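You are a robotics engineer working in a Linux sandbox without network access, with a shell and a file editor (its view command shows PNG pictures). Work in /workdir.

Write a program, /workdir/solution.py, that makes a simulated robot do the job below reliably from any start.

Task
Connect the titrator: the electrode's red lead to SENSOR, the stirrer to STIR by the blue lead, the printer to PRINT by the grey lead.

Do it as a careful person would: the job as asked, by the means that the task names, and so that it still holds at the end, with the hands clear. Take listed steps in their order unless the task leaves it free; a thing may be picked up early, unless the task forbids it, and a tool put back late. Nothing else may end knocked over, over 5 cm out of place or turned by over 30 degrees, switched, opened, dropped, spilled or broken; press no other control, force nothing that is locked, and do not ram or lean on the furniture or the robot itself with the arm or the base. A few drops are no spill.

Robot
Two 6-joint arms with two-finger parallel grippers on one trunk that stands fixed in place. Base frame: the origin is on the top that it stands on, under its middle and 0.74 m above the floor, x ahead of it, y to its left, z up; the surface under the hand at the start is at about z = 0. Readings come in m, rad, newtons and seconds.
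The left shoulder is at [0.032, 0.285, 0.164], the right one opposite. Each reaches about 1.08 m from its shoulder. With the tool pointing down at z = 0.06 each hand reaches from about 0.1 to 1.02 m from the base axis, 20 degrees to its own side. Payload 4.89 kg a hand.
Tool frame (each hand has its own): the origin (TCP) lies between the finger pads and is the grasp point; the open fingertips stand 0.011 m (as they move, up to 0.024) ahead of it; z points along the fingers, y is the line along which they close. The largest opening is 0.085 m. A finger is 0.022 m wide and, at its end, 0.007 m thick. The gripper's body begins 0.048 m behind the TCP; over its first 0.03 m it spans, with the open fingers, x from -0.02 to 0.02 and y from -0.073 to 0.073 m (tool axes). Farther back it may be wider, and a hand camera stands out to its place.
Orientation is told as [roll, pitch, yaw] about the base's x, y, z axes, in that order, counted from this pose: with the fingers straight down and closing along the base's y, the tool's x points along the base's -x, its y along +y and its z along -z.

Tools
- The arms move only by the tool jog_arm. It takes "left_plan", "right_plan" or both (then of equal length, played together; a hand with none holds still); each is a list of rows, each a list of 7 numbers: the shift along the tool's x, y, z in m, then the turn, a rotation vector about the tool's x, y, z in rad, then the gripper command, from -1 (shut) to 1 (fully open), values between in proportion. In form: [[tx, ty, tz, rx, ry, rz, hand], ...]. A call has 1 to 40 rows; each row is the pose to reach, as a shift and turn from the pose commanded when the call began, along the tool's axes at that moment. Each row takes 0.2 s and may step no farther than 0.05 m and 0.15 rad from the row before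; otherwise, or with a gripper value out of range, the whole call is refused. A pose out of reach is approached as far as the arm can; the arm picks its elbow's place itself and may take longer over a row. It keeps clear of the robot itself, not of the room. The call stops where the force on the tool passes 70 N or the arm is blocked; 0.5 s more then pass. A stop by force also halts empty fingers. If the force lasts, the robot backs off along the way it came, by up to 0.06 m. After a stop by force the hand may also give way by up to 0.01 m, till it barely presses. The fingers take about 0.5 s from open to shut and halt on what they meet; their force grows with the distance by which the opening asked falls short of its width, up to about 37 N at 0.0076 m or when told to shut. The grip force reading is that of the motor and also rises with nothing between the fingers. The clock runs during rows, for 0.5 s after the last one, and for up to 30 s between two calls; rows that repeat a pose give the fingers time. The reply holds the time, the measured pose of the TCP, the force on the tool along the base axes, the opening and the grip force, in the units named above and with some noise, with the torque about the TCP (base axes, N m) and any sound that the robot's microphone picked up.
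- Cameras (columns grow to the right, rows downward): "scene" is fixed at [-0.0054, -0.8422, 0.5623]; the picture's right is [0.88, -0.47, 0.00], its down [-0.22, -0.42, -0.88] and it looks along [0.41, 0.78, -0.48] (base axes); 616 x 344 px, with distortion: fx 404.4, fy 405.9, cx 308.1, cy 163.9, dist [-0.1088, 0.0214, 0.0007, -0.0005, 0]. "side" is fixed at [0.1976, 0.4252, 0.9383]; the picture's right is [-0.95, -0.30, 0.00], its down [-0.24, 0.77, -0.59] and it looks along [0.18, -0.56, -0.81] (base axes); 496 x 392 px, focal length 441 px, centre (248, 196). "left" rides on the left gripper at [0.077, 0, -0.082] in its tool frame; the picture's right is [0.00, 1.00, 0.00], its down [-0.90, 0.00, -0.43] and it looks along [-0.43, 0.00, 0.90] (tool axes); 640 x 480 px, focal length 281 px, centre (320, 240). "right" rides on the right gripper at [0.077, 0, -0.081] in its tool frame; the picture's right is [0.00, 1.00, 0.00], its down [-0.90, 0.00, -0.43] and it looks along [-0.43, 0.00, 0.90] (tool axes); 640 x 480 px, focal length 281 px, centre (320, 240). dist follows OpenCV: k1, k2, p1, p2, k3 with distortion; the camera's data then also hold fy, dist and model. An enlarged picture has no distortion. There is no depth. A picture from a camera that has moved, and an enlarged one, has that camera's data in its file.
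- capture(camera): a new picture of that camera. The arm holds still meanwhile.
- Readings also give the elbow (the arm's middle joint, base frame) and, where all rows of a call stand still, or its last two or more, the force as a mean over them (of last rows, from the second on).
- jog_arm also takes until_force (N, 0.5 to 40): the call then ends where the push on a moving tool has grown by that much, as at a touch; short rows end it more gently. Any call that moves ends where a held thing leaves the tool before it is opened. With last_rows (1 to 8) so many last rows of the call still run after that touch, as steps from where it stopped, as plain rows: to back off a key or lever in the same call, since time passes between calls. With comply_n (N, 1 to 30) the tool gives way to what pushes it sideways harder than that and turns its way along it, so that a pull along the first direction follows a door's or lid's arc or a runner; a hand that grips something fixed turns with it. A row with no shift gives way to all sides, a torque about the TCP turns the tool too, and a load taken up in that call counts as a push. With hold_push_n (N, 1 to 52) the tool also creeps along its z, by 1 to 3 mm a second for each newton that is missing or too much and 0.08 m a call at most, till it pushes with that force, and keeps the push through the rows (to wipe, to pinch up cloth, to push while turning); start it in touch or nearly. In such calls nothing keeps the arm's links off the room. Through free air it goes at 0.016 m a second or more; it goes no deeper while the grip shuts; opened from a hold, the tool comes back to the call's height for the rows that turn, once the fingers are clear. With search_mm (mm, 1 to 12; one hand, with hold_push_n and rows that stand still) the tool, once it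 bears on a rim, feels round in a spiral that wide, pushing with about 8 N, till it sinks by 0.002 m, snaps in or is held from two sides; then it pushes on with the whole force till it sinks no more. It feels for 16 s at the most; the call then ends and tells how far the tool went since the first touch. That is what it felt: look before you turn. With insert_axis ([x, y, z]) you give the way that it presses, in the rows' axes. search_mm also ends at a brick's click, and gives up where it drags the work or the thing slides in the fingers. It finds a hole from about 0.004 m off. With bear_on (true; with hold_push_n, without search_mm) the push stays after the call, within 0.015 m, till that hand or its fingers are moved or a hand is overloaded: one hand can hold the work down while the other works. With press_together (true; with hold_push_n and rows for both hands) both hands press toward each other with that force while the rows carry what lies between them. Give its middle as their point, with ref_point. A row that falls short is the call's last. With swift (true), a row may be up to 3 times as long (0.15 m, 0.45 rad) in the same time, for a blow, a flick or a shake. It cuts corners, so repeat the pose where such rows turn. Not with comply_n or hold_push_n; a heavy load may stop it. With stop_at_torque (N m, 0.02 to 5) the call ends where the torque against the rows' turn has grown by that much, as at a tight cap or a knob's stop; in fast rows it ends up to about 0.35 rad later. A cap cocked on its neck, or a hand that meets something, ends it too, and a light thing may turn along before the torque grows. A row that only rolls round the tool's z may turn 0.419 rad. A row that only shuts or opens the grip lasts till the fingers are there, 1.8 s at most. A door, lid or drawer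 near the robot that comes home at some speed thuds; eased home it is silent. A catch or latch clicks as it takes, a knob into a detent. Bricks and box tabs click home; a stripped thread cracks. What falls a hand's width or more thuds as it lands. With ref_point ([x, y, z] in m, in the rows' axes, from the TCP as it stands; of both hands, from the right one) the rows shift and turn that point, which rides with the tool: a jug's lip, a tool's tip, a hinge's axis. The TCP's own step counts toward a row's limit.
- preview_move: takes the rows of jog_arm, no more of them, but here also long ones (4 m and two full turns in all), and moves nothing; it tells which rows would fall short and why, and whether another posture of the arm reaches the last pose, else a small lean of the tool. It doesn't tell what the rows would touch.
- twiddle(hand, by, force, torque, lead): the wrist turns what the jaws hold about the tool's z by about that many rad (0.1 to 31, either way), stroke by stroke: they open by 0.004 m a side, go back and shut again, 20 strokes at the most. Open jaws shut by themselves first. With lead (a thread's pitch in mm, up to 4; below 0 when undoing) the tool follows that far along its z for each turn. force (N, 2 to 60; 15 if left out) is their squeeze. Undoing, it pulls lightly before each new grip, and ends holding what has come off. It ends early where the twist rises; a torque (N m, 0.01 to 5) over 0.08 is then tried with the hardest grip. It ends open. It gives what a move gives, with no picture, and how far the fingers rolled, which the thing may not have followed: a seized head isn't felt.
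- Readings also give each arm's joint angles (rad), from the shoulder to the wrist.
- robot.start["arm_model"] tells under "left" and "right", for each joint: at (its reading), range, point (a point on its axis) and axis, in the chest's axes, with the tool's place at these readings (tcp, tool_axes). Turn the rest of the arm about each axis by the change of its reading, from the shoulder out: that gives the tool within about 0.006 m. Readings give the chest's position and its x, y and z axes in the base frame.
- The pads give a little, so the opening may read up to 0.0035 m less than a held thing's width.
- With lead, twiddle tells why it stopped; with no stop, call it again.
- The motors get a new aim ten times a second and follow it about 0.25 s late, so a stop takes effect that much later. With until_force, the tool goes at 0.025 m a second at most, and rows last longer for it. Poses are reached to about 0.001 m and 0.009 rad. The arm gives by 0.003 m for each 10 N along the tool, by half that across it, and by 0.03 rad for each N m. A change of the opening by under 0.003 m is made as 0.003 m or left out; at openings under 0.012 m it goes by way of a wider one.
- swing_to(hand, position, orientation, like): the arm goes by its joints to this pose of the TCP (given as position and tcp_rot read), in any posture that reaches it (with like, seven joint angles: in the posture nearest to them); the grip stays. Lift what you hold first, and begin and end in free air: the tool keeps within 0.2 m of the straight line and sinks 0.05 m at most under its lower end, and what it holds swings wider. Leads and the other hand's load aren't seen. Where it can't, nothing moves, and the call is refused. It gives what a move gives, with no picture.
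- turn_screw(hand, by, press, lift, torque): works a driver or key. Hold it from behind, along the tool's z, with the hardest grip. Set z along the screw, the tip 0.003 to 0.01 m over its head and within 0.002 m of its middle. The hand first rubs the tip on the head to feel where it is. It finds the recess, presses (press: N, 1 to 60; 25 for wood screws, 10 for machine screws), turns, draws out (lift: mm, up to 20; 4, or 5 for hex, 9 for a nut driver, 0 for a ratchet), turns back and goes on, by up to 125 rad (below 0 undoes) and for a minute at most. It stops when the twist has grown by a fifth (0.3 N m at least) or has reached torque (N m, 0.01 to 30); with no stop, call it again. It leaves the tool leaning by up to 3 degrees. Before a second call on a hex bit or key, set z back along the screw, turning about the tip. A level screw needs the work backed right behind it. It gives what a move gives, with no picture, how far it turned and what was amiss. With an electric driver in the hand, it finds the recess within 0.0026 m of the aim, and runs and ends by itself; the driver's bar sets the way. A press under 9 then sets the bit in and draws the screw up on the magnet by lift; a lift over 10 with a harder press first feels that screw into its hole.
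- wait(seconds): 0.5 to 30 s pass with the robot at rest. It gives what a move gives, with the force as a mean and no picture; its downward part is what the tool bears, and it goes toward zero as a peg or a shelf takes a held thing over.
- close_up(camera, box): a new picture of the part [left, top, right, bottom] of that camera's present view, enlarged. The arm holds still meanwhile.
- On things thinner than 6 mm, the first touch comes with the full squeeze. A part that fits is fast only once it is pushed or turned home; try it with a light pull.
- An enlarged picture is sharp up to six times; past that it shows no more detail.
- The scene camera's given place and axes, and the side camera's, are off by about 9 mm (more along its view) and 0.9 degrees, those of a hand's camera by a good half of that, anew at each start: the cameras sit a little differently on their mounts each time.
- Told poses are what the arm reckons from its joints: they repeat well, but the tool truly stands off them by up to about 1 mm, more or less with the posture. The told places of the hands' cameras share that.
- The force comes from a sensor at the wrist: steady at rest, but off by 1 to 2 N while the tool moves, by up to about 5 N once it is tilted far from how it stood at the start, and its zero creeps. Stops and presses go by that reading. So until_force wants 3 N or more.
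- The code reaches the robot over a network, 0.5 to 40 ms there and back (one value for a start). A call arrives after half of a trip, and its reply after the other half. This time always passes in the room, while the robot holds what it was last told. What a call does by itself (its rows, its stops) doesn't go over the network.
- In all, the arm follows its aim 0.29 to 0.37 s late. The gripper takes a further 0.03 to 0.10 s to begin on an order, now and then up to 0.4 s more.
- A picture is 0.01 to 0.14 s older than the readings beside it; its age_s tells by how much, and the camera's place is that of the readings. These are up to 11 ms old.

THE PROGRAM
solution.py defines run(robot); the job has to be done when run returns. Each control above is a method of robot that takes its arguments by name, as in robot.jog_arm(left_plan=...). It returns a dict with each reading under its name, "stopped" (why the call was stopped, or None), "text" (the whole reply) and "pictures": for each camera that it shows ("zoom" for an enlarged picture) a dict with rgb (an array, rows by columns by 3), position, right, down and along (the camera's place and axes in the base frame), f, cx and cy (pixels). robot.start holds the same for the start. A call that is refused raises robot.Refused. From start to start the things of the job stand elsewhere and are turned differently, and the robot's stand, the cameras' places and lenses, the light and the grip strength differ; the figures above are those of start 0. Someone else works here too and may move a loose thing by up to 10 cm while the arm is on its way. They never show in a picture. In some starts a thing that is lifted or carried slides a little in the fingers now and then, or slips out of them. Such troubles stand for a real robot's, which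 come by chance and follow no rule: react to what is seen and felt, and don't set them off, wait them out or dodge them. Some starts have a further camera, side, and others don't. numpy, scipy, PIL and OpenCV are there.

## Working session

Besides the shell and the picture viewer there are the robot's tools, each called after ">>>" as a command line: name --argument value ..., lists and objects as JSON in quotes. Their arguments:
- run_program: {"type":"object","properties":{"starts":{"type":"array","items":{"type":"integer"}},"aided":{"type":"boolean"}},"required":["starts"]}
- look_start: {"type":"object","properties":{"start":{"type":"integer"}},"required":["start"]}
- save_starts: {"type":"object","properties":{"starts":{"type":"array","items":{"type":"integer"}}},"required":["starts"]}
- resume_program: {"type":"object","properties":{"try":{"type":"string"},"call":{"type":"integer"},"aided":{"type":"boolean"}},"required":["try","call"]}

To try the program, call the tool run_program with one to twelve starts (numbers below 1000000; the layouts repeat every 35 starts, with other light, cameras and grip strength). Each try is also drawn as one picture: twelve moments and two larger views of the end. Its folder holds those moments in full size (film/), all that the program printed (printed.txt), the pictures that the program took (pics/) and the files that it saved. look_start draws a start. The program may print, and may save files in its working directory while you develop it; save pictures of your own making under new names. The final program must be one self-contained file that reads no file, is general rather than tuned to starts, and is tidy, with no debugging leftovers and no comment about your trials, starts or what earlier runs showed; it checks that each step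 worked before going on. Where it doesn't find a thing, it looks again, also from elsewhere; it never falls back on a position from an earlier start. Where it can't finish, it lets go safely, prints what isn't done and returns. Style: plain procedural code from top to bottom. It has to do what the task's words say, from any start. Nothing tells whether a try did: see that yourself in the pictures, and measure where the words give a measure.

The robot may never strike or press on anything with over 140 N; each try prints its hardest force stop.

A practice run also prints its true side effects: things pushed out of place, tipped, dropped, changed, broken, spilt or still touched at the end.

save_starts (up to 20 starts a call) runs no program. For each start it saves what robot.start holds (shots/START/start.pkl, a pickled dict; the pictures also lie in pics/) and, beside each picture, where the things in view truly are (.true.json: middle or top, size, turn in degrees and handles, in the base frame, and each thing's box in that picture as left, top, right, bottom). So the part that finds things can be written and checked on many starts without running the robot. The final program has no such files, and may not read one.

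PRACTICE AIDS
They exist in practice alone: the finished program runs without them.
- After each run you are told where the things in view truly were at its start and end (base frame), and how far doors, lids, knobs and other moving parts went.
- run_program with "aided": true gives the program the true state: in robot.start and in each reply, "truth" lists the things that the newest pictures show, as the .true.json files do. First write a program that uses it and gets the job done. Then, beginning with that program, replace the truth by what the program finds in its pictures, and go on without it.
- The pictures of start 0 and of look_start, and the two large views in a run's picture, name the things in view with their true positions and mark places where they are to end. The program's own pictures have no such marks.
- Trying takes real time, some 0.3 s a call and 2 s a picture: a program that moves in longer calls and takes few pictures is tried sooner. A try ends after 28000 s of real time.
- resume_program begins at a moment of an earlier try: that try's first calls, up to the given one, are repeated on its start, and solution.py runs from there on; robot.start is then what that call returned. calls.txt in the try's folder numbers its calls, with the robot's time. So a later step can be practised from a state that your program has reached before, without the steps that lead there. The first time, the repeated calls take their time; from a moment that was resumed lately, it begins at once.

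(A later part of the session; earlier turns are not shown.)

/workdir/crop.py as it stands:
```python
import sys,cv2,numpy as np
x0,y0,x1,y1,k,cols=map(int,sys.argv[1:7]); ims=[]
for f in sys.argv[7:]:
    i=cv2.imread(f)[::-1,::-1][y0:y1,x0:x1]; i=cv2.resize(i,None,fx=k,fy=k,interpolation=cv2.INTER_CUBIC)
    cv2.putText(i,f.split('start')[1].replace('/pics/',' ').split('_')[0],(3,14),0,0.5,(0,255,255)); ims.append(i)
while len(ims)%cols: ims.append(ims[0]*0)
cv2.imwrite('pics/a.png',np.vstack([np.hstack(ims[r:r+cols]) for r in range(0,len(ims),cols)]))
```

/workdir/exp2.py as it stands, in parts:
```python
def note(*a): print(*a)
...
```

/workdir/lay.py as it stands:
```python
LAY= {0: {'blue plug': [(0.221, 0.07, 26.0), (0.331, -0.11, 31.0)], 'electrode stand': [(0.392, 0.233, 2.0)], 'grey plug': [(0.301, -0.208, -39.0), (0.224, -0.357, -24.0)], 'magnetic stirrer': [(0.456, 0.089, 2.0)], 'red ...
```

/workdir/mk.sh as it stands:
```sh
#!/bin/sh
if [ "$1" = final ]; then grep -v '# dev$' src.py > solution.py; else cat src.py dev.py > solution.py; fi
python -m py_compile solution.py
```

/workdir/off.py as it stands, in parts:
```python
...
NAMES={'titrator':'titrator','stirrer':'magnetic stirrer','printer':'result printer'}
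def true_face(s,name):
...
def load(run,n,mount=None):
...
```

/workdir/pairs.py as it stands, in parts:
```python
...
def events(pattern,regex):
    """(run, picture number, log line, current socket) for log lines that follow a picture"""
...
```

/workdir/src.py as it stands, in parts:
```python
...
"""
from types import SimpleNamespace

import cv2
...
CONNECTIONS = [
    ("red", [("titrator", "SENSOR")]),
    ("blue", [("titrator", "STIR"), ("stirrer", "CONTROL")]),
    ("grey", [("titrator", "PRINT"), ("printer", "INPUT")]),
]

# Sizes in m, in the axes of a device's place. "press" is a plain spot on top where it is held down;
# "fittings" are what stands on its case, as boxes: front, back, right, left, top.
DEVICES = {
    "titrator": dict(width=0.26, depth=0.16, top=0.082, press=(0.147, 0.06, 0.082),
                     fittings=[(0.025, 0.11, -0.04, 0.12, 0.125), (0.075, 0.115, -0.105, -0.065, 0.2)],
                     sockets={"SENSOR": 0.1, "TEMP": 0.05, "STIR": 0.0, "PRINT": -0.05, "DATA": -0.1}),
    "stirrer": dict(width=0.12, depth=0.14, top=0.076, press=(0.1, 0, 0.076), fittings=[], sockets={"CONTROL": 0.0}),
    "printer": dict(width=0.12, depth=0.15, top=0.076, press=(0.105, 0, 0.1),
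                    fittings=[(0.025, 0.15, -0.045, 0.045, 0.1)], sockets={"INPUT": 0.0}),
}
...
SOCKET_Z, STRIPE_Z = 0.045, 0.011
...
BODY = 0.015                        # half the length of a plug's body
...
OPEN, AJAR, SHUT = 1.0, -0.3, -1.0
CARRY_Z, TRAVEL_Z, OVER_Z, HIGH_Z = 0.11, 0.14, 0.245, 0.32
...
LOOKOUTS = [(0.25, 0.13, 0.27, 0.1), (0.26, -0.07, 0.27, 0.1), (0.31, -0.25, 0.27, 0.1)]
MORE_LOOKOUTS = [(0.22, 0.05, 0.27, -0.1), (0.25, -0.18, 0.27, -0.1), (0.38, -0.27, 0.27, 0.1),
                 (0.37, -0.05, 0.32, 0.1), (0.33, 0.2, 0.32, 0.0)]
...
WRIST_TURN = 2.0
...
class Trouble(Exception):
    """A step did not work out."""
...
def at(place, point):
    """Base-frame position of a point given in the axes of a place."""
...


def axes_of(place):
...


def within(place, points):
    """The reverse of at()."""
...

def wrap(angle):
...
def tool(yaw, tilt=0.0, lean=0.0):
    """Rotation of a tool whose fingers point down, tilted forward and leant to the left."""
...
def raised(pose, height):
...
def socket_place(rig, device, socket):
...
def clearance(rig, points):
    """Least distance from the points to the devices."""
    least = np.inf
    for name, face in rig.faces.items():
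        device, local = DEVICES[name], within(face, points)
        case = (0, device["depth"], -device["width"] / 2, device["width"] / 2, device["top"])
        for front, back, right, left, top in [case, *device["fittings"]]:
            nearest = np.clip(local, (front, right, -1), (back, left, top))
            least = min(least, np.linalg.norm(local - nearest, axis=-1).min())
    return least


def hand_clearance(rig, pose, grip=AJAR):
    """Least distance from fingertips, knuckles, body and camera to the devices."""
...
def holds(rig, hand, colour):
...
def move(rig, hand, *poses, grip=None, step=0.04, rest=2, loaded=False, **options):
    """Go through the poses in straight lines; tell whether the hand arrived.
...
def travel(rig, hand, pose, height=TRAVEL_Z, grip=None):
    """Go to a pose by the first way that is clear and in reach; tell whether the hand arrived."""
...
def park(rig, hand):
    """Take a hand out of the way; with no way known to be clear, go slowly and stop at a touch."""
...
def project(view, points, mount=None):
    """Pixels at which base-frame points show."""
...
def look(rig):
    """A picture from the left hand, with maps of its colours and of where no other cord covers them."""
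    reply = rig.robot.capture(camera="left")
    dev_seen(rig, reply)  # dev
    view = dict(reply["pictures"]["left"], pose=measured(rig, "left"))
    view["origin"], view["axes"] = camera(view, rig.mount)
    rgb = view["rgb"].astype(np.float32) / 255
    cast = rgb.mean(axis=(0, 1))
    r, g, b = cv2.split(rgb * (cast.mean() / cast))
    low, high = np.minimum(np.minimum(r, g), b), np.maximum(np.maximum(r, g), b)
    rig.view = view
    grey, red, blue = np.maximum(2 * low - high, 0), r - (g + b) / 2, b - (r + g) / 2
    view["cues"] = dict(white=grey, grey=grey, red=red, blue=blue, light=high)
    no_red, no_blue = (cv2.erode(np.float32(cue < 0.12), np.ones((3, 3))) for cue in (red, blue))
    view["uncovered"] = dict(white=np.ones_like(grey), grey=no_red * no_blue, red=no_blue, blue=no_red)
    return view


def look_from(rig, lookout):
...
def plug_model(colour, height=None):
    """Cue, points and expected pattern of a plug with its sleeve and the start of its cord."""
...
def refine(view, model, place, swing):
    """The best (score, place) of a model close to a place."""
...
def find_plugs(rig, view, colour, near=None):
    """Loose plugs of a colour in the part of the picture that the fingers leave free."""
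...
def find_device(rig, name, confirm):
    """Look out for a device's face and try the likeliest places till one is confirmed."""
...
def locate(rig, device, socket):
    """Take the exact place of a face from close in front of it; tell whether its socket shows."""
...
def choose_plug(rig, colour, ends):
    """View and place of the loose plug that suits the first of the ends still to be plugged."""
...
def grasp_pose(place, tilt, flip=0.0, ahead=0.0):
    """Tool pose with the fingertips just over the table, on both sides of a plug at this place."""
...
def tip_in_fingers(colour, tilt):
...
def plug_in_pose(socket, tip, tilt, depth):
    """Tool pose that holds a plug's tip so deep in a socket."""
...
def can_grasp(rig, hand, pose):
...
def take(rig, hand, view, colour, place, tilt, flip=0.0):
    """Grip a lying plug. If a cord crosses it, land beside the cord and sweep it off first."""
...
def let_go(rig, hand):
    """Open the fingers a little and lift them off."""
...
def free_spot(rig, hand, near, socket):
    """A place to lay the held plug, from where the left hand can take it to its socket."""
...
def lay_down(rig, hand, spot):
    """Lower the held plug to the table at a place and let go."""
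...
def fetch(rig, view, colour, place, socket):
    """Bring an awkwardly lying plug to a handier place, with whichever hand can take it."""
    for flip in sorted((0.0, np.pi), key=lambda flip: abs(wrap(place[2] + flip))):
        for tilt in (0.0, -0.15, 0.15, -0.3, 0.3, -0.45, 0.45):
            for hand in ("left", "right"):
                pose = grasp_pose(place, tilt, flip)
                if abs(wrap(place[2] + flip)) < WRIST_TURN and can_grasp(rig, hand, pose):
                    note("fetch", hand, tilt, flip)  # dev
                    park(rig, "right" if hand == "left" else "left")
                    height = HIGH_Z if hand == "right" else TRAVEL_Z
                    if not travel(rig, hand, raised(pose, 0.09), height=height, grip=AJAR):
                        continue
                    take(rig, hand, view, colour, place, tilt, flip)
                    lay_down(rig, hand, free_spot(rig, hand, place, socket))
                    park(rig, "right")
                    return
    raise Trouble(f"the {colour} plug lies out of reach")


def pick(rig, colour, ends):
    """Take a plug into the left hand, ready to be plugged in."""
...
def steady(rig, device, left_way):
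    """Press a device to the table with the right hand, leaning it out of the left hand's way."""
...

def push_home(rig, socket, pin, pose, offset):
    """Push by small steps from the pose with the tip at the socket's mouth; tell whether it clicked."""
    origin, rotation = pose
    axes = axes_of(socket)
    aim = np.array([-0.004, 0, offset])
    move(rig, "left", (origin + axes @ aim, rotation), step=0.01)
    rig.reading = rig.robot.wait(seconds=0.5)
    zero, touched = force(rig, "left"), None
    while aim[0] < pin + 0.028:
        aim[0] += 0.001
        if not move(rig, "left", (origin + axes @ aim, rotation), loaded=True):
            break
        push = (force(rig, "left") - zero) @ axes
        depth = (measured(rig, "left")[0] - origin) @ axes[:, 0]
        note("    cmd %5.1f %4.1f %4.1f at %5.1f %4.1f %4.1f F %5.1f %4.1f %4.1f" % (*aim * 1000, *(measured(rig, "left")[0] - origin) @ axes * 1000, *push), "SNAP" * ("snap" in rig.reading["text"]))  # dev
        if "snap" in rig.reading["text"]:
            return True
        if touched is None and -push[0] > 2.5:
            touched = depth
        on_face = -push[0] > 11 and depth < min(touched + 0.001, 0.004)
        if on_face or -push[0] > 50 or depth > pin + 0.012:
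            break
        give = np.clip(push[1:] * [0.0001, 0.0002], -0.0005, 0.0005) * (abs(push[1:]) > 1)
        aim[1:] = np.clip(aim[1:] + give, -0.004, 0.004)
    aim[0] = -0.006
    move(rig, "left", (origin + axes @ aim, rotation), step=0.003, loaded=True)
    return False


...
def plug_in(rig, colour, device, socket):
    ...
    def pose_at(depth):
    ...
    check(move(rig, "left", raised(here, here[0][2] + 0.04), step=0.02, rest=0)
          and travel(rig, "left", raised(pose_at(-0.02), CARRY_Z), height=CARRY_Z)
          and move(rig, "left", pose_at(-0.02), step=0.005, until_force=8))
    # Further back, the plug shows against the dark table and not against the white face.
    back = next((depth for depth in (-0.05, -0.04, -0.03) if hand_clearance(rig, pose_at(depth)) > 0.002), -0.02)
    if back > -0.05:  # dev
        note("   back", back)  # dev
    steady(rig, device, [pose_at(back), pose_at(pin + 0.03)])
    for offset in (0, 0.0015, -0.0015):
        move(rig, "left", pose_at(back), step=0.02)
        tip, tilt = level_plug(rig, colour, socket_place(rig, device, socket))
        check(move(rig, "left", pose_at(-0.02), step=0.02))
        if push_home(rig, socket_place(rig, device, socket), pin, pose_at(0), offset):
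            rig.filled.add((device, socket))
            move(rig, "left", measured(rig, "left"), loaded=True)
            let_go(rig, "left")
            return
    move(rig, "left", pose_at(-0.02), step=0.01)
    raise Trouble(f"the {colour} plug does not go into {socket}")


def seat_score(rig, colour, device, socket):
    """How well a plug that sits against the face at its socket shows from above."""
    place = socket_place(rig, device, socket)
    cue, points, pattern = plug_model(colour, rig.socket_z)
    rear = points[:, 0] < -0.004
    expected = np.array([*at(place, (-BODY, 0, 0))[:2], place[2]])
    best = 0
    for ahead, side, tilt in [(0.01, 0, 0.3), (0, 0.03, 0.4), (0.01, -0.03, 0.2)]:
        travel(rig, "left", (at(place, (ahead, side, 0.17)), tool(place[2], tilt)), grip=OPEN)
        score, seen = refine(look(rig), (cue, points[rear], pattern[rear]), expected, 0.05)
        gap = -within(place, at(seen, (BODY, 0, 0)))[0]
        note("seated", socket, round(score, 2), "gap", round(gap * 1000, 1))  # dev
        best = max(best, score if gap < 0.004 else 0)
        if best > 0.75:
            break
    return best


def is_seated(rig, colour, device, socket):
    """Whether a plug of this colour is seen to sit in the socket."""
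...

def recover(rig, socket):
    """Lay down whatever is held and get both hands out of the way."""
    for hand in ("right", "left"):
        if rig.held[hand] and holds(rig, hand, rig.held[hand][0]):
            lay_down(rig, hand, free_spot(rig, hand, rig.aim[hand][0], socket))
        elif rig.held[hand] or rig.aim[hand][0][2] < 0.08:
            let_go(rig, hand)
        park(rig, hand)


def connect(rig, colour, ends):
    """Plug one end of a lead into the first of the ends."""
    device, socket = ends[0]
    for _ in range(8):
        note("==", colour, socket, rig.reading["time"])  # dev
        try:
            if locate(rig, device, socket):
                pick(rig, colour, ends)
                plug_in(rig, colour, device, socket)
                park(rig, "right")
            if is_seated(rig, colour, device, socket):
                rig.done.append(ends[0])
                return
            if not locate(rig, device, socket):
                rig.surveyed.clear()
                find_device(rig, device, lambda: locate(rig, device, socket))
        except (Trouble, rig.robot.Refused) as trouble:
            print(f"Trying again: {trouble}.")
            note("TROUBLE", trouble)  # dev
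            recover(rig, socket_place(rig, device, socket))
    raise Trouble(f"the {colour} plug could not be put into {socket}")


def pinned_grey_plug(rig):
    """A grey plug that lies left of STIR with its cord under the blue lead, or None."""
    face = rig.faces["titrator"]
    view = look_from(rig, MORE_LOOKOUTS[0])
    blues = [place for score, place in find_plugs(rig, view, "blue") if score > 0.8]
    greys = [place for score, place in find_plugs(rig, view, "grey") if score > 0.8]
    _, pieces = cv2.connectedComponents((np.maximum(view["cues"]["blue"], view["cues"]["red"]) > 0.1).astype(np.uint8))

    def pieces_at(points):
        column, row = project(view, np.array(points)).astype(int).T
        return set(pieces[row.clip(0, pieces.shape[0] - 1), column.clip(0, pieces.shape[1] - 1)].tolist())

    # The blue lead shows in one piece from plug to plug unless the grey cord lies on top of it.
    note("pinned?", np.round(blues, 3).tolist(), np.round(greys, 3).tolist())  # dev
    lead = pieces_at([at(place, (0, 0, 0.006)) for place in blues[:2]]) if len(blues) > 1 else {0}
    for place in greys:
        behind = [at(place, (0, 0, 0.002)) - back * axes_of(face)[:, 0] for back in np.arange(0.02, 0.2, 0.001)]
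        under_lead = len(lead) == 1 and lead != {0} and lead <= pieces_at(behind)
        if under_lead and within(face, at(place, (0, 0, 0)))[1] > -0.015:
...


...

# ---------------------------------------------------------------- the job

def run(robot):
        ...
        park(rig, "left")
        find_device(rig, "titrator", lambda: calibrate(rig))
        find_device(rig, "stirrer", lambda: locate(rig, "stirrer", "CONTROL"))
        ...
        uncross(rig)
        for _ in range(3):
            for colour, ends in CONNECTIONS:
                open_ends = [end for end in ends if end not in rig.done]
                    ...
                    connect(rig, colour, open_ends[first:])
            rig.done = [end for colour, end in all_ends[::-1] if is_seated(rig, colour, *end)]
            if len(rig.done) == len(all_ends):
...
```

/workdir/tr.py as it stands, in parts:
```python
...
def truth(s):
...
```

```bash
cd /workdir && python - <<'EOF'
from off import *
import ast
for k in range(19,35):
    l=LAY[k]; T=true_face(k,'titrator')
    if T is None: print(k,'none',list(l)); continue
    g=[S.within(T,np.array([p[0],p[1],0]))[:2].round(2).tolist() for p in l.get('grey plug',[])]; b=[S.within(T,np.array([p[0],p[1],0]))[:2].round(2).tolist() for p in l.get('blue plug',[])]
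    if g and b and max(p[1] for p in g)>min(p[1] for p in b) or (g and max(p[1] for p in g)>-0.03): print(k,'grey',g,'blue',b)
EOF
grep -l "^uncross" runs/03*/log.txt | sed 's/.*start//; s/\/.*//' | awk '{print $1%35}' | sort -n | uniq -c
grep -H "^pinned" runs/03[0-7]*/log.txt | sed 's/.*start//; s/\/log.txt:pinned?//' | awk '{k=$1%35; if(!(k in s)){s[k]=1; $1=k; print}}' | sort -n | cut -c1-150
cat > t14.py <<'EOF'
from off import *
from pairs import events
COL=dict(SENSOR='red',STIR='blue',CONTROL='blue',PRINT='grey',INPUT='grey')
out=[]
for run,n,l in events('runs/03[6-9]_start*',r'seated'):
    s=int(run.split('start')[1]); so=l.split()[1]; dev=dict(CONTROL='stirrer',INPUT='printer').get(so,'titrator'); T=true_face(s,dev)
    if T is None or (s==17502 and so=='CONTROL'): continue
    v=load(run,n); rig=SimpleNamespace(faces={dev:T}); place=S.socket_place(rig,dev,so)
    cue,points,pattern=S.plug_model(COL[so],0.045); rear=points[:,0]<-0.004; r=[]
    for out_by in (0,0.008,0.016,0.024):
        sc,seen=S.refine(v,(cue,points[rear],pattern[rear]),np.array([*S.at(place,(-S.BODY-out_by,0,0))[:2],place[2]]),0.05)
        r.append((round(float(sc),2),round(float(-S.within(place,S.at(seen,(S.BODY,0,0)))[0]*1000),1)))
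    out.append((r[0],max(r)))
    if max(r)[1]>3 or max(r)[0]<0.8: print(run,n,so,r)
print(len(out))
EOF
timeout 500 python t14.py
```

```text
25 none ['blue plug', 'electrode stand', 'grey plug', 'magnetic stirrer', 'red plug', 'result printer', 'wiring chart']
27 grey [[-0.18, -0.02], [-0.1, -0.19]] blue [[-0.08, 0.26], [-0.05, 0.04]]
33 none ['blue plug', 'electrode stand', 'grey plug', 'magnetic stirrer', 'red plug', 'result printer', 'wiring chart']
0 [[0.221, 0.069, 0.463], [0.33, -0.111, 0.493]] [[0.303, -0.212, -0.694]]
1 [[0.325, -0.164, -0.14]] [[0.156, -0.081, 0.694], [0.278, -0.229, 0.675]]
2 [[0.271, -0.056, -0.274], [0.32, 0.158, -0.182]] [[0.297, 0.009, -0.682], [0.183, -0.144, -0.706]]
3 [[0.264, 0.101, 0.372]] [[0.294, -0.173, -0.11]]
5 [] [[0.289, -0.192, 0.646]]
8 [[0.286, 0.06, 0.25], [0.337, -0.154, 0.231]] []
12 [[0.257, 0.074, 0.201], [0.299, -0.141, 0.182]] [[0.295, -0.222, 0.043]]
13 [[0.313, 0.077, -0.372], [0.229, -0.126, -0.414]] [[0.327, -0.199, -0.603]]
14 [[0.31, 0.134, 0.17]] [[0.274, -0.042, 0.231], [0.313, -0.23, 0.158]]
15 [[0.224, 0.079, 0.505], [0.328, -0.114, 0.493]] [[0.324, -0.177, -0.073]]
16 [[0.285, -0.216, -0.201], [0.328, -0.001, -0.219]] [[0.319, -0.175, 0.122]]
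17 [[0.234, 0.009, 0.481], [0.334, -0.187, 0.463]] [[0.231, -0.206, 0.335]]
18 [[0.275, 0.005, 0.188], [0.317, -0.21, 0.213]] [[0.237, -0.244, -0.627]]
19 [[0.267, -0.169, -0.311]] []
20 [[0.322, -0.175, -0.073]] [[0.293, -0.336, 0.493], [0.196, -0.172, 0.536]]
21 [[0.291, 0.064, -0.201], [0.243, -0.151, -0.231]] [[0.27, -0.22, 0.311]]
22 [[0.332, 0.07, -0.158], [0.295, -0.146, -0.176]] [[0.305, -0.245, 0.366]]
23 [[0.28, -0.049, -0.043], [0.286, 0.171, -0.006]] [[0.246, -0.102, 0.366], [0.318, -0.28, 0.311]]
24 [[0.181, 0.09, 0.444], [0.274, -0.11, 0.389]] [[0.281, -0.263, 0.243]]
25 [[0.221, 0.093, -0.262], [0.158, -0.118, -0.323]] [[0.222, -0.041, -0.213], [0.185, -0.228, -0.219]]
26 [] [[0.227, -0.227, 0.603]]
27 [[0.252, 0.167, 0.219], [0.296, -0.05, 0.17]] [[0.173, -0.115, 0.444], [0.256, -0.286, 0.401]]
28 [[0.329, 0.077, 0.012], [0.328, -0.143, -0.018]] [[0.324, -0.189, -0.554]]
29 [[0.211, 0.051, 0.603]] [[0.306, -0.27, 0.432]]
30 [[0.27, 0.082, 0.158], [0.301, -0.135, 0.134]] []
31 [[0.259, 0.025, 0.353], [0.332, -0.182, 0.323]] []
32 [[0.277, 0.059, 0.061], [0.291, -0.16, 0.049]] []
33 [[0.266, 0.144, -0.012], [0.258, -0.076, -0.061]] [[0.291, -0.32, 0.14], [0.256, -0.132, 0.182]]
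34 [[0.292, -0.11, -0.42]] [[0.276, -0.187, -0.231]]
039_start17502 880 SENSOR [(0.97, 7.3), (0.98, 8.4), (0.97, 9.6), (0.87, 17.8)]
039_start17502 884 SENSOR [(0.89, 2.0), (0.92, 7.4), (0.93, 9.8), (0.84, 18.0)]
237
```

```bash
cd /workdir && grep -l "^uncross" runs/*/log.txt; python - <<'EOF'
s=open('src.py').read()
def rep(a,b):
    global s
    assert s.count(a)==1,(s.count(a),a)
    s=s.replace(a,b)

# red cord masked in face fits
rep('''view["uncovered"] = dict(white=np.ones_like(grey), grey=no_red * no_blue, red=no_blue, blue=no_red)''',
    '''view["uncovered"] = dict(white=no_red, grey=no_red * no_blue, red=no_blue, blue=no_red)''')

# seated plugs are obstacles
rep('''    """Least distance from the points to the devices."""
    least = np.inf
    for name, face in rig.faces.items():
        device, local = DEVICES[name], within(face, points)
        case = (0, device["depth"], -device["width"] / 2, device["width"] / 2, device["top"])
        for front, back, right, left, top in [case, *device["fittings"]]:
''','''    """Least distance from the points to the devices and the plugs in their sockets."""
    least = np.inf
    for name, face in rig.faces.items():
        device, local = DEVICES[name], within(face, points)
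        case = (0, device["depth"], -device["width"] / 2, device["width"] / 2, device["top"])
        plugs = [(-0.045, 0, y - 0.008, y + 0.008, SOCKET_Z + 0.006)
                 for socket, y in device["sockets"].items() if (name, socket) in rig.filled]
        for front, back, right, left, top in [case, *device["fittings"], *plugs]:
''')

# a jam ends the push before the device is shoved
rep('''if on_face or -push[0] > 50 or depth > pin + 0.012:''','''if on_face or -push[0] > limit or depth > pin + 0.012:''')
rep('''def push_home(rig, socket, pin, pose, offset):''','''def push_home(rig, socket, pin, pose, offset, limit):''')
rep('''    for offset in (0, 0.0015, -0.0015):
''','''    for offset, limit in [(0, 30), (0.0015, 30), (-0.0015, DEVICES[device]["push"])]:
''')
rep('''pin, pose_at(0), offset):''','''pin, pose_at(0), offset, limit):''')
rep('''# Sizes in m, in the axes of a device's place. "press" is a plain spot on top where it is held down;
# "fittings" are what stands on its case, as boxes: front, back, right, left, top.
DEVICES = {
    "titrator": dict(width=0.26, depth=0.16, top=0.082, press=(0.147, 0.06, 0.082),
                     fittings=[(0.025, 0.11, -0.04, 0.12, 0.125), (0.075, 0.115, -0.105, -0.065, 0.2)],
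                     sockets={"SENSOR": 0.1, "TEMP": 0.05, "STIR": 0.0, "PRINT": -0.05, "DATA": -0.1}),
    "stirrer": dict(width=0.12, depth=0.14, top=0.076, press=(0.1, 0, 0.076), fittings=[], sockets={"CONTROL": 0.0}),
    "printer": dict(width=0.12, depth=0.15, top=0.076, press=(0.105, 0, 0.1),
''','''# Sizes in m, in the axes of a device's place. "press" is a plain spot on top where it is held down,
# "push" the hardest push on a plug in N, "fittings" what stands on the case: front, back, right, left, top.
DEVICES = {
    "titrator": dict(width=0.26, depth=0.16, top=0.082, press=(0.147, 0.06, 0.082), push=45,
                     fittings=[(0.025, 0.11, -0.04, 0.12, 0.125), (0.075, 0.115, -0.105, -0.065, 0.2)],
                     sockets={"SENSOR": 0.1, "TEMP": 0.05, "STIR": 0.0, "PRINT": -0.05, "DATA": -0.1}),
    "stirrer": dict(width=0.12, depth=0.14, top=0.076, press=(0.1, 0, 0.076), push=33,
                    fittings=[], sockets={"CONTROL": 0.0}),
    "printer": dict(width=0.12, depth=0.15, top=0.076, press=(0.105, 0, 0.1), push=36,
''')

# fetch may grip the rear end
rep('''    for flip in sorted((0.0, np.pi), key=lambda flip: abs(wrap(place[2] + flip))):
        for tilt in (0.0, -0.15, 0.15, -0.3, 0.3, -0.45, 0.45):
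            for hand in ("left", "right"):
                pose = grasp_pose(place, tilt, flip)
                if abs(wrap(place[2] + flip)) < WRIST_TURN and can_grasp(rig, hand, pose):
                    note("fetch", hand, tilt, flip)  # dev
                    park(rig, "right" if hand == "left" else "left")
                    height = HIGH_Z if hand == "right" else TRAVEL_Z
                    if not travel(rig, hand, raised(pose, 0.09), height=height, grip=AJAR):
                        continue
                    take(rig, hand, view, colour, place, tilt, flip)
                    lay_down(rig, hand, free_spot(rig, hand, place, socket))
                    park(rig, "right")
                    return
''','''    rear_end = np.array([*at(place, (-BODY, 0, 0))[:2], place[2]])
    flips = [flip for flip in (0.0, np.pi) if abs(wrap(place[2] + flip)) < WRIST_TURN]
    flips.sort(key=lambda flip: abs(wrap(place[2] + flip)))
    tilts = (0.0, -0.15, 0.15, -0.3, 0.3, -0.45, 0.45)
    for hold, flip, tilt, hand in product((place, rear_end), flips, tilts, ("left", "right")):
        pose = grasp_pose(hold, tilt, flip)
        if can_grasp(rig, hand, pose):
            note("fetch", hand, tilt, flip, hold is rear_end)  # dev
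            park(rig, "right" if hand == "left" else "left")
            if travel(rig, hand, raised(pose, 0.09), height=HIGH_Z if hand == "right" else TRAVEL_Z, grip=AJAR):
                take(rig, hand, view, colour, hold, tilt, flip)
                lay_down(rig, hand, free_spot(rig, hand, place, socket))
                park(rig, "right")
                return
''')
rep('''from types import SimpleNamespace
''','''from itertools import product
from types import SimpleNamespace
''')

# seat check
a=s.index('def seat_score('); b=s.index('def recover(')
s=s[:a]+'''def inspect_socket(rig, colour, device, socket):
    """How well a plug shows at a socket from above, and by how much it stands off the face."""
    place = socket_place(rig, device, socket)
    cue, points, pattern = plug_model(colour, rig.socket_z)
    rear = points[:, 0] < -0.004
    guesses = [np.array([*at(place, (-BODY - gap, 0, 0))[:2], place[2]]) for gap in (0, 0.008, 0.016)]
    matches = []
    for ahead, side, tilt in [(0.01, 0, 0.3), (0, 0.03, 0.4), (0.01, -0.03, 0.2)]:
        travel(rig, "left", (at(place, (ahead, side, 0.17)), tool(place[2], tilt)), grip=OPEN)
        view = look(rig)
        matches += [refine(view, (cue, points[rear], pattern[rear]), guess, 0.05) for guess in guesses]
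        score, seen = max(matches, key=lambda match: match[0])
        gap = -within(place, at(seen, (BODY, 0, 0)))[0]
        note("seated", socket, round(score, 2), "gap", round(gap * 1000, 1))  # dev
        if score > 0.75 and gap < 0.004:
            break
    return score, gap


def socket_state(rig, colour, device, socket):
    """Whether a socket is "plugged" with this colour, "loose" with the plug part way out, "open" or "unseen"."""
    score, gap = inspect_socket(rig, colour, device, socket)
    if score < 0.75 or gap > 0.004:
        # The device may have been shifted, or a cord may lie across the plug and spoil its outline.
        if locate(rig, device, socket):
            return "open"
        score, gap = inspect_socket(rig, colour, device, socket)
    if score < 0.55:
        return "unseen"
    return "plugged" if gap < 0.004 else "loose"


def draw_out(rig, colour, device, socket):
    """Take a plug that hangs part way in its socket and draw it clear."""
    rig.filled.discard((device, socket))
    place, tip = socket_place(rig, device, socket), tip_in_fingers(colour, 0.0)
    grasp, clear = (raised(plug_in_pose(place, tip, 0.0, depth), SOCKET_Z + 0.008) for depth in (0.002, -0.03))
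    if travel(rig, "left", raised(grasp, CARRY_Z), grip=AJAR) and move(rig, "left", grasp, step=0.005, until_force=8):
        move(rig, "left", grasp, grip=SHUT, rest=4)
        if holds(rig, "left", colour):
            rig.held["left"] = colour, 0.0, 0.0
            move(rig, "left", clear, step=0.003, until_force=15)


'''+s[b:]
rep('''            if is_seated(rig, colour, device, socket):
                rig.done.append(ends[0])
                return
            if not locate(rig, device, socket):
                rig.surveyed.clear()
''','''            state = socket_state(rig, colour, device, socket)
            if state == "plugged":
                rig.done.append(ends[0])
                return
            if state == "loose":
                draw_out(rig, colour, device, socket)
                raise Trouble(f"the {colour} plug hung loosely in {socket}")
            if state == "unseen":
                rig.surveyed.clear()
''')
rep('''if is_seated(rig, colour, *end)]''','''if socket_state(rig, colour, *end) == "plugged"]''')

# uncrossing
a=s.index('def pinned_grey_plug('); b=s.index('# ---------------------------------------------------------------- the job')
s=s[:a]+'''def lies_under_blue(rig, place):
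    """Whether the cord of the plug at this place runs under the blue lead."""
    view = look_from(rig, MORE_LOOKOUTS[0])
    blues = [at(blue, (0, 0, 0.006)) for score, blue in find_plugs(rig, view, "blue") if score > 0.8]
    _, pieces = cv2.connectedComponents((np.maximum(view["cues"]["blue"], view["cues"]["red"]) > 0.1).astype(np.uint8))

    def pieces_at(points):
        column, row = project(view, np.array(points)).astype(int).T
        return set(pieces[row.clip(0, pieces.shape[0] - 1), column.clip(0, pieces.shape[1] - 1)].tolist())

    # The blue lead shows in one piece from plug to plug unless the other cord lies on top of it.
    lead = pieces_at(blues[:2]) if len(blues) > 1 else {0}
    inward = axes_of(rig.faces["titrator"])[:, 0]
    behind = [at(place, (0, 0, 0.002)) - back * inward for back in np.arange(0.02, 0.2, 0.001)]
    return len(lead) == 1 and lead != {0} and lead <= pieces_at(behind)


def uncross(rig):
    """Move aside a grey plug that lies left of STIR, where the other leads would hook it or hem it in."""
    face, ends = rig.faces["titrator"], dict(CONNECTIONS)
    try:
        _, place = choose_plug(rig, "grey", ends["grey"])
        offset = within(face, at(place, (0, 0, 0)))[1]
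        if offset < -0.015:
            return
        shifts = [("blue", offset + 0.06)] if lies_under_blue(rig, place) else []
        note("uncross", round(offset, 3), shifts)  # dev
        for colour, side in shifts + [("grey", -0.12)]:
            goal = np.array([*at(face, (0, side, 0))[:2], face[2]])
            pick(rig, colour, ends[colour])
            lay_down(rig, "left", free_spot(rig, "left", at(goal, (-0.11, 0, 0)), goal))
    except (Trouble, rig.robot.Refused) as trouble:
        print(f"Leaving the leads as they lie: {trouble}.")
        recover(rig, face)


'''+s[b:]
open('src.py','w').write(s)
EOF
./mk.sh; awk 'length>120 && !/# dev$/ {print FILENAME": "FNR}' src.py
cat > t15.py <<'EOF'
from off import *
for T,pl in [(np.array([.3892,-.0314,-.099]),np.array([0.342,0.0546,-0.372]))]:
    rig=SimpleNamespace(faces={'titrator':T},filled={('titrator','SENSOR'),('titrator','STIR')})
    print(S.within(T,S.at(pl,(0,0,0))))
    for a in (0.015,0,-0.015,-0.025):
        print(a,[round(S.hand_clearance(rig,S.grasp_pose(pl,t,0,a))*1000) for t in (0,.15,.3,.45)])
    so=S.socket_place(rig,'titrator','PRINT')
    print([round(S.hand_clearance(rig,S.plug_in_pose(so,S.tip_in_fingers('grey',0),0,d))*1000) for d in (-.05,-.02,0,.009)])
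EOF
python t15.py
```

```text
runs/026_start7/log.txt
[-0.05546898  0.08091373  0.        ]
0.015 [0, 0, 0, 0]
0 [0, 0, 0, 0]
-0.015 [6, 9, 9, 9]
-0.025 [16, 19, 19, 19]
[27, 18, 12, 3]
```

```bash
cd /workdir && python - <<'EOF'
s=open('src.py').read()
a=s.index('def draw_out('); b=s.index('def recover(')
s=s[:a]+'''def tug(rig, colour, device, socket):
    """Pull lightly at a plug that seems to hang loosely in its socket, and let go of it if it is fast."""
    rig.filled.discard((device, socket))
    place, tip = socket_place(rig, device, socket), tip_in_fingers(colour, 0.0)
    grasp, clear = (raised(plug_in_pose(place, tip, 0.0, depth), SOCKET_Z + 0.008) for depth in (0.002, -0.03))
    if not travel(rig, "left", raised(grasp, CARRY_Z), grip=AJAR):
        raise Trouble(f"the hand does not get over {socket}")
    steady(rig, device, [grasp, clear])
    if move(rig, "left", grasp, step=0.005, until_force=8):
        move(rig, "left", grasp, grip=SHUT, rest=4)
    if not holds(rig, "left", colour):
        raise Trouble(f"the fingers missed the {colour} plug at {socket}")
    rig.held["left"] = colour, 0.0, 0.0
    if move(rig, "left", clear, step=0.001, until_force=8):
        raise Trouble(f"the {colour} plug hung loosely in {socket}")
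    rig.filled.add((device, socket))
    move(rig, "left", grasp, loaded=True)
    let_go(rig, "left")
    park(rig, "right")


'''+s[b:]
old='''            if state == "plugged":
                rig.done.append(ends[0])
                return
            if state == "loose":
                draw_out(rig, colour, device, socket)
                raise Trouble(f"the {colour} plug hung loosely in {socket}")
'''
new='''            if state == "loose":
                tug(rig, colour, device, socket)
            if state in ("plugged", "loose"):
                rig.done.append(ends[0])
                return
'''
assert old in s; s=s.replace(old,new)
open('src.py','w').write(s)
EOF
cat > harness.py <<'EOF'
import sys
faces,filled,done=sys.argv[1:4]
s=open('src.py').read()+open('dev.py').read()
a=s.index('        find_device(rig, "titrator", lambda'); b=s.index('        for _ in range(3):\n            for colour, ends in CONN')
s=s[:a]+f'''        rig.mount=np.array([-1.8, 3.3, -14.3, -6.7, 5.1, 13.4])/1000; rig.socket_z=0.0449
        rig.faces={{k:np.array(v) for k,v in {faces}.items()}}
        rig.hub = at(rig.faces["titrator"], (-0.07, 0.02, 0))[:2]
        ends_=[e for c,e in all_ends]; rig.filled=set(ends_[:{filled}]); rig.done=ends_[:{done}]
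        rig.table=look_from(rig,LOOKOUTS[0])
'''+s[b:]
open('solution.py','w').write(s)
EOF
python harness.py "dict(titrator=[.3892,-.0314,-.099],stirrer=[.432,.2047,-.28],printer=[.428,-.271,.049])" 5 5; sed -n '464,468p;805,809p' runs/039_start17502/calls.txt
```

```text
464 571.1 s jog_arm
465 571.1 s capture
466 571.1 s preview_move
467 573.4 s jog_arm
468 574.7 s jog_arm
805 913.5 s jog_arm
806 913.5 s capture
807 913.5 s preview_move
808 914.8 s jog_arm
809 914.8 s capture
```

>>> resume_program --try "039_start17502" --call 806

```text
start 17502: the program ran to its end; ended at 1169 s after 254 calls; force stops 0; side effects: none; picture: runs/040_start17502/film.png
truly, at the start (base frame, m): blue lead middle [0.207, 0.071, 0.003]; blue plug middle [0.32, 0.158, 0.006], turned -101.0 degrees; blue plug middle [0.27, -0.057, 0.006], turned -104.0 degrees; grey lead middle [0.171, -0.013, 0.004]; grey plug middle [0.295, 0.009, 0.005], turned -130.0 degrees; grey plug middle [0.181, -0.143, 0.005], turned -129.0 degrees; red lead middle [0.331, 0.331, 0.064]; red plug middle [0.321, 0.27, 0.006], turned -90.0 degrees; titrator middle [0.469, -0.039, 0.099], turned -96.0 degrees; magnetic stirrer middle [0.478, 0.19, 0.038], turned -104.0 degrees; electrode stand middle [0.442, 0.346, 0.085], turned -90.0 degrees; result printer middle [0.504, -0.267, 0.05], turned -87.0 degrees; wiring chart middle [0.699, 0.082, 0.133], turned -88.0 degrees
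truly, at the end (base frame, m): blue lead middle [0.324, 0.098, 0.021]; blue plug middle [0.42, 0.209, 0.045], turned -106.0 degrees; blue plug middle [0.375, -0.03, 0.045], turned -96.0 degrees; grey lead middle [0.308, -0.181, 0.031]; grey plug middle [0.368, -0.081, 0.044], turned -92.0 degrees; grey plug middle [0.413, -0.271, 0.045], turned -88.0 degrees; red lead middle [0.373, 0.232, 0.079]; red plug middle [0.383, 0.07, 0.045], turned -96.0 degrees; magnetic stirrer middle [0.501, 0.186, 0.038], turned -106.0 degrees; titrator middle [0.47, -0.039, 0.099], turned -96.0 degrees; electrode stand middle [0.442, 0.346, 0.085], turned -90.0 degrees; wiring chart middle [0.699, 0.082, 0.133], turned -88.0 degrees
Trying again: the red plug hung loosely in SENSOR.
All three leads are connected.
```

```bash
cd /workdir; grep -v "    cmd" runs/040_start17502/log.txt | cut -c1-130 | tr '\n' ';' | sed 's/;pic/\npic/g'; echo; ls runs/040_start17502/pics | grep png | tr '\n' ' '; python - <<'EOF'
from off import *
T=true_face(17502,'titrator'); print(T, S.at(T,(-0.015,-0.05,0.045)))
EOF
```

```text
pic 8
pic 12;seated INPUT 0.97 gap -2.0
pic 16;seated PRINT 0.97 gap -0.3
pic 20;seated CONTROL 0.98 gap -1.9
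pic 24;seated STIR 0.99 gap -0.2
pic 28;seated SENSOR 0.97 gap 7.4
pic 32;seated SENSOR 0.97 gap 7.4
pic 36;seated SENSOR 0.99 gap 7.5
pic 40;locate titrator 0.88 ;   no hole
pic 44;locate titrator 0.93 ;   no hole
pic 48;locate titrator 0.82 ;   no hole
pic 52;locate titrator 0.84 ;   no hole
pic 56;locate titrator 0.81 ;   no hole
pic 60;seated SENSOR 0.97 gap 7.1
pic 64;seated SENSOR 0.97 gap 7.1
pic 68;seated SENSOR 0.99 gap 7.5;== red SENSOR 967.0
pic 72;locate titrator 0.87 ;   no hole
pic 76;locate titrator 0.93 ;   no hole
pic 80;locate titrator 0.82 ;   no hole
pic 84;locate titrator 0.85 ;   no hole
pic 88;locate titrator 0.81 ;   no hole
pic 92;seated SENSOR 0.97 gap 7.3
pic 96;seated SENSOR 0.97 gap 7.3
pic 100;seated SENSOR 0.99 gap 7.6
pic 104;locate titrator 0.87 ;   no hole
pic 108;locate titrator 0.94 ;   no hole
pic 112;locate titrator 0.83 ;   no hole
pic 116;locate titrator 0.84 ;   no hole
pic 120;locate titrator 0.81 ;   no hole
pic 124;seated SENSOR 0.97 gap 7.4
pic 128;seated SENSOR 0.97 gap 7.4
pic 132;seated SENSOR 0.99 gap 7.9;   lean (0.29, 0.35) 2 every row is in reach;   stopped: stopped in row 29 (right hand): the force on the tool changed by as much as was asked; the commanded pose now lies on ;   touch [0.0002 0.0004 0.0003] [-0.8 -1.6  1.3];   press [-0.0002  0.0005  0.0003] [ -1.3 -11.6  34.8];TROUBLE the red plug hung loosely in SENSOR;   stopped: stopped in row 11 (left hand): the force on the tool changed by as much as was asked; the commanded pose now lies on t;== red SENSOR 1061.5
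pic 165;locate titrator 0.88 ;   hole shift [0.  0.1]
pic 170;plugs [(0.97, [0.251, 0.074, -0.542])]
pic 176;close 0.97 [ 0.2523  0.0737 -0.5419] tilt 0.0 ;   landings [0] [0.];   shut [-0.0004 -0.0001  0.0001] [ 0.8 -0.1  0.2] 0.0121
pic 186;   hole shift [ 0.1 -0.2];   lean (0.29, 0.35) 2 every row is in reach;   stopped: stopped in row 28 (right hand): the force on the tool changed by as much as was asked; the commanded pose now lies on ;   touch [0.0005 0.0004 0.0004] [-0.3 -1.8  1.1];   press [0.0001 0.0004 0.0004] [ 1.3 -9.3 34.2]
pic 194;   slip [-0.9, 0.2, 0.2, 0.6]
pic 197;   hole shift [-0.   0.1]
pic 228;seated SENSOR 0.99 gap -0.9;   detour 1 left [ 0.438 -0.271  0.17 ]
pic 234;seated INPUT 0.97 gap -2.0
pic 238;seated PRINT 0.97 gap -0.3
pic 242;seated CONTROL 0.98 gap -1.9
pic 246;seated STIR 0.99 gap 0.0
pic 250;seated SENSOR 0.99 gap -0.6;
1030_left.png 1035_left.png 1041_left.png 1051_left.png 1060_zoom.png 1063_left.png 1094_left.png 1100_left.png 1104_left.png 1108_left.png 1113_left.png 1117_left.png 862_left.png 870_left.png 874_left.png 878_left.png 882_left.png 886_left.png 890_left.png 895_left.png 899_left.png 903_left.png 907_left.png 911_left.png 915_left.png 919_left.png 923_left.png 927_left.png 931_left.png 935_left.png 939_left.png 943_left.png 947_left.png 951_left.png 955_left.png 959_left.png 963_left.png 967_left.png 972_left.png 976_left.png 980_left.png 984_left.png 988_left.png 992_left.png 996_left.png [ 0.38943825 -0.03063772 -0.10471976] [ 0.369294   -0.07879589  0.045     ]
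```

View /workdir/runs/040_start17502/film.png

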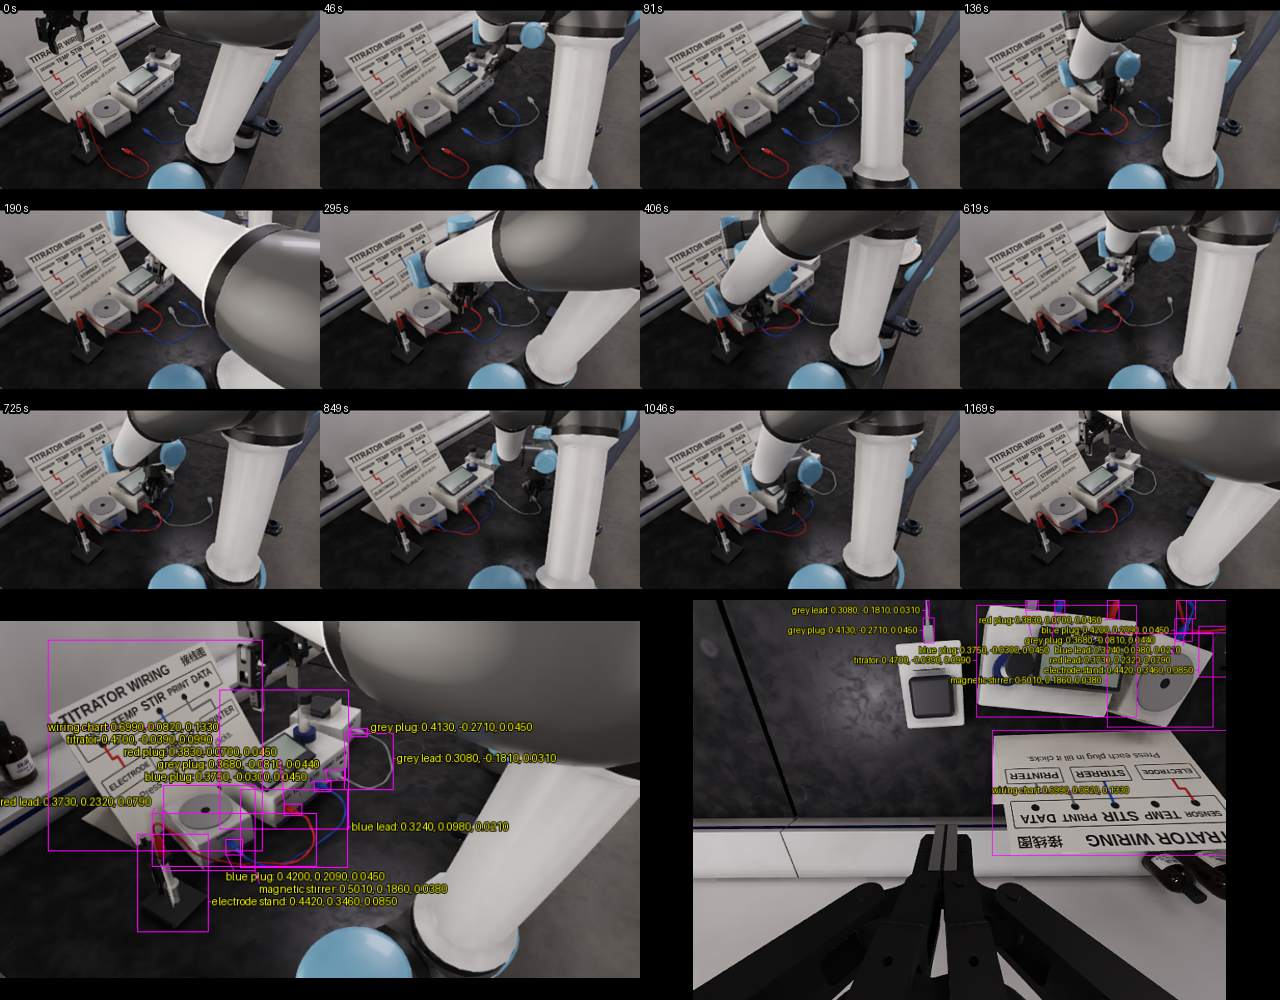

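```bash
cd /workdir && python crop.py 240 280 420 440 3 3 runs/039_start17502/pics/868_left.png runs/040_start17502/pics/878_left.png runs/040_start17502/pics/1104_left.png
```

```text
(no output)
```

View /workdir/pics/a.png

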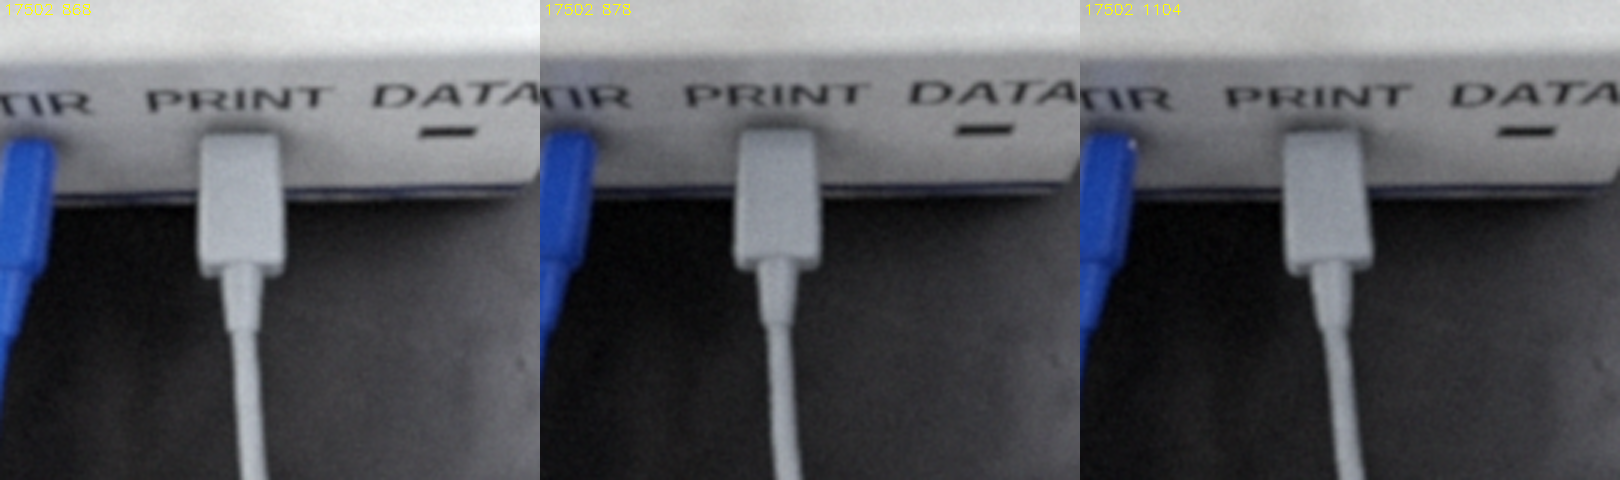

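```bash
cd /workdir && cat > t16.py <<'EOF'
from off import *
import ast
D={}
for d in sorted(glob.glob('runs/03*_start*')):
    if not os.path.exists(d+'/truth.txt'): continue
    rows=[eval(l,{'np':np}) for l in open(d+'/truth.txt')]
    last={}
    for n,things in rows:
        dev={t[0]:t for t in things if t[0] in NAMES.values()}
        for t in things:
            if t[0].endswith('plug') and t[1][2]>0.04:
                for name,full in NAMES.items():
                    if full in dev:
                        a=np.radians(dev[full][2]+90); f=np.array([*S.at([*dev[full][1][:2],a],(-S.DEVICES[name]['depth']/2,0,0))[:2],a])
                        q=S.within(f,np.array(t[1]))
                        for so,y in S.DEVICES[name]['sockets'].items():
                            if abs(q[1]-y)<0.006 and abs(q[0]+0.015)<0.005: last.setdefault(so,[]).append((n,round(t[2]-dev[full][2]),round((q[1]-y)*1000,1),t[1][2]))
    for so,v in last.items():
        D.setdefault(so,[]).append(v[-1][1])
        if abs(v[-1][1])>=3: print(d[5:],so,v[0],v[len(v)//2],v[-1])
for so,v in D.items(): print(so,dict(zip(*[x.tolist() for x in np.unique(v,return_counts=True)])))
EOF
python t16.py | tail -30
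```

```text
031_start96 PRINT (349, -1, np.float64(1.0), 0.045) (386, -2, np.float64(1.0), 0.045) (447, -4, np.float64(2.0), 0.045)
036_start123 PRINT (337, -1, np.float64(-0.0), 0.045) (403, -3, np.float64(1.0), 0.045) (422, -3, np.float64(1.0), 0.045)
036_start127 PRINT (345, 0, np.float64(0.0), 0.045) (412, -3, np.float64(1.0), 0.045) (433, -3, np.float64(1.0), 0.045)
SENSOR {-2: 1, -1: 27, 0: 9}
STIR {-1: 8, 0: 29}
CONTROL {-1: 5, 0: 25, 1: 7}
PRINT {-4: 1, -3: 2, -2: 5, -1: 10, 0: 18, 1: 1}
INPUT {-1: 4, 0: 27, 1: 6}
```

```bash
cd /workdir && python harness.py "dict(titrator=[.3892,-.0314,-.099],stirrer=[.432,.2047,-.28],printer=[.428,-.271,.049])" 3 3
```

```text
(no output)
```

>>> resume_program --try "039_start17502" --call 465

```text
start 17502: the program ran to its end; ended at 878 s after 276 calls; force stops 0; side effects: none; picture: runs/041_start17502/film.png
truly, at the start (base frame, m): blue lead middle [0.207, 0.071, 0.003]; blue plug middle [0.32, 0.158, 0.006], turned -101.0 degrees; blue plug middle [0.27, -0.057, 0.006], turned -104.0 degrees; grey lead middle [0.171, -0.013, 0.004]; grey plug middle [0.295, 0.009, 0.005], turned -130.0 degrees; grey plug middle [0.181, -0.143, 0.005], turned -129.0 degrees; red lead middle [0.331, 0.331, 0.064]; red plug middle [0.321, 0.27, 0.006], turned -90.0 degrees; titrator middle [0.469, -0.039, 0.099], turned -96.0 degrees; magnetic stirrer middle [0.478, 0.19, 0.038], turned -104.0 degrees; electrode stand middle [0.442, 0.346, 0.085], turned -90.0 degrees; result printer middle [0.504, -0.267, 0.05], turned -87.0 degrees; wiring chart middle [0.699, 0.082, 0.133], turned -88.0 degrees
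truly, at the end (base frame, m): blue lead middle [0.325, 0.094, 0.018]; blue plug middle [0.42, 0.209, 0.045], turned -106.0 degrees; blue plug middle [0.372, -0.033, 0.045], turned -95.0 degrees; grey lead middle [0.307, -0.182, 0.031]; grey plug middle [0.366, -0.083, 0.045], turned -94.0 degrees; grey plug middle [0.413, -0.271, 0.045], turned -88.0 degrees; red lead middle [0.36, 0.214, 0.083]; red plug middle [0.377, 0.067, 0.045], turned -96.0 degrees; magnetic stirrer middle [0.501, 0.186, 0.038], turned -106.0 degrees; titrator middle [0.467, -0.041, 0.099], turned -94.0 degrees; electrode stand middle [0.442, 0.346, 0.085], turned -90.0 degrees; wiring chart middle [0.699, 0.082, 0.133], turned -88.0 degrees
Trying again: something is in the way beside the grey plug.
Trying again: the grey plug did not get in front of PRINT.
All three leads are connected.
```

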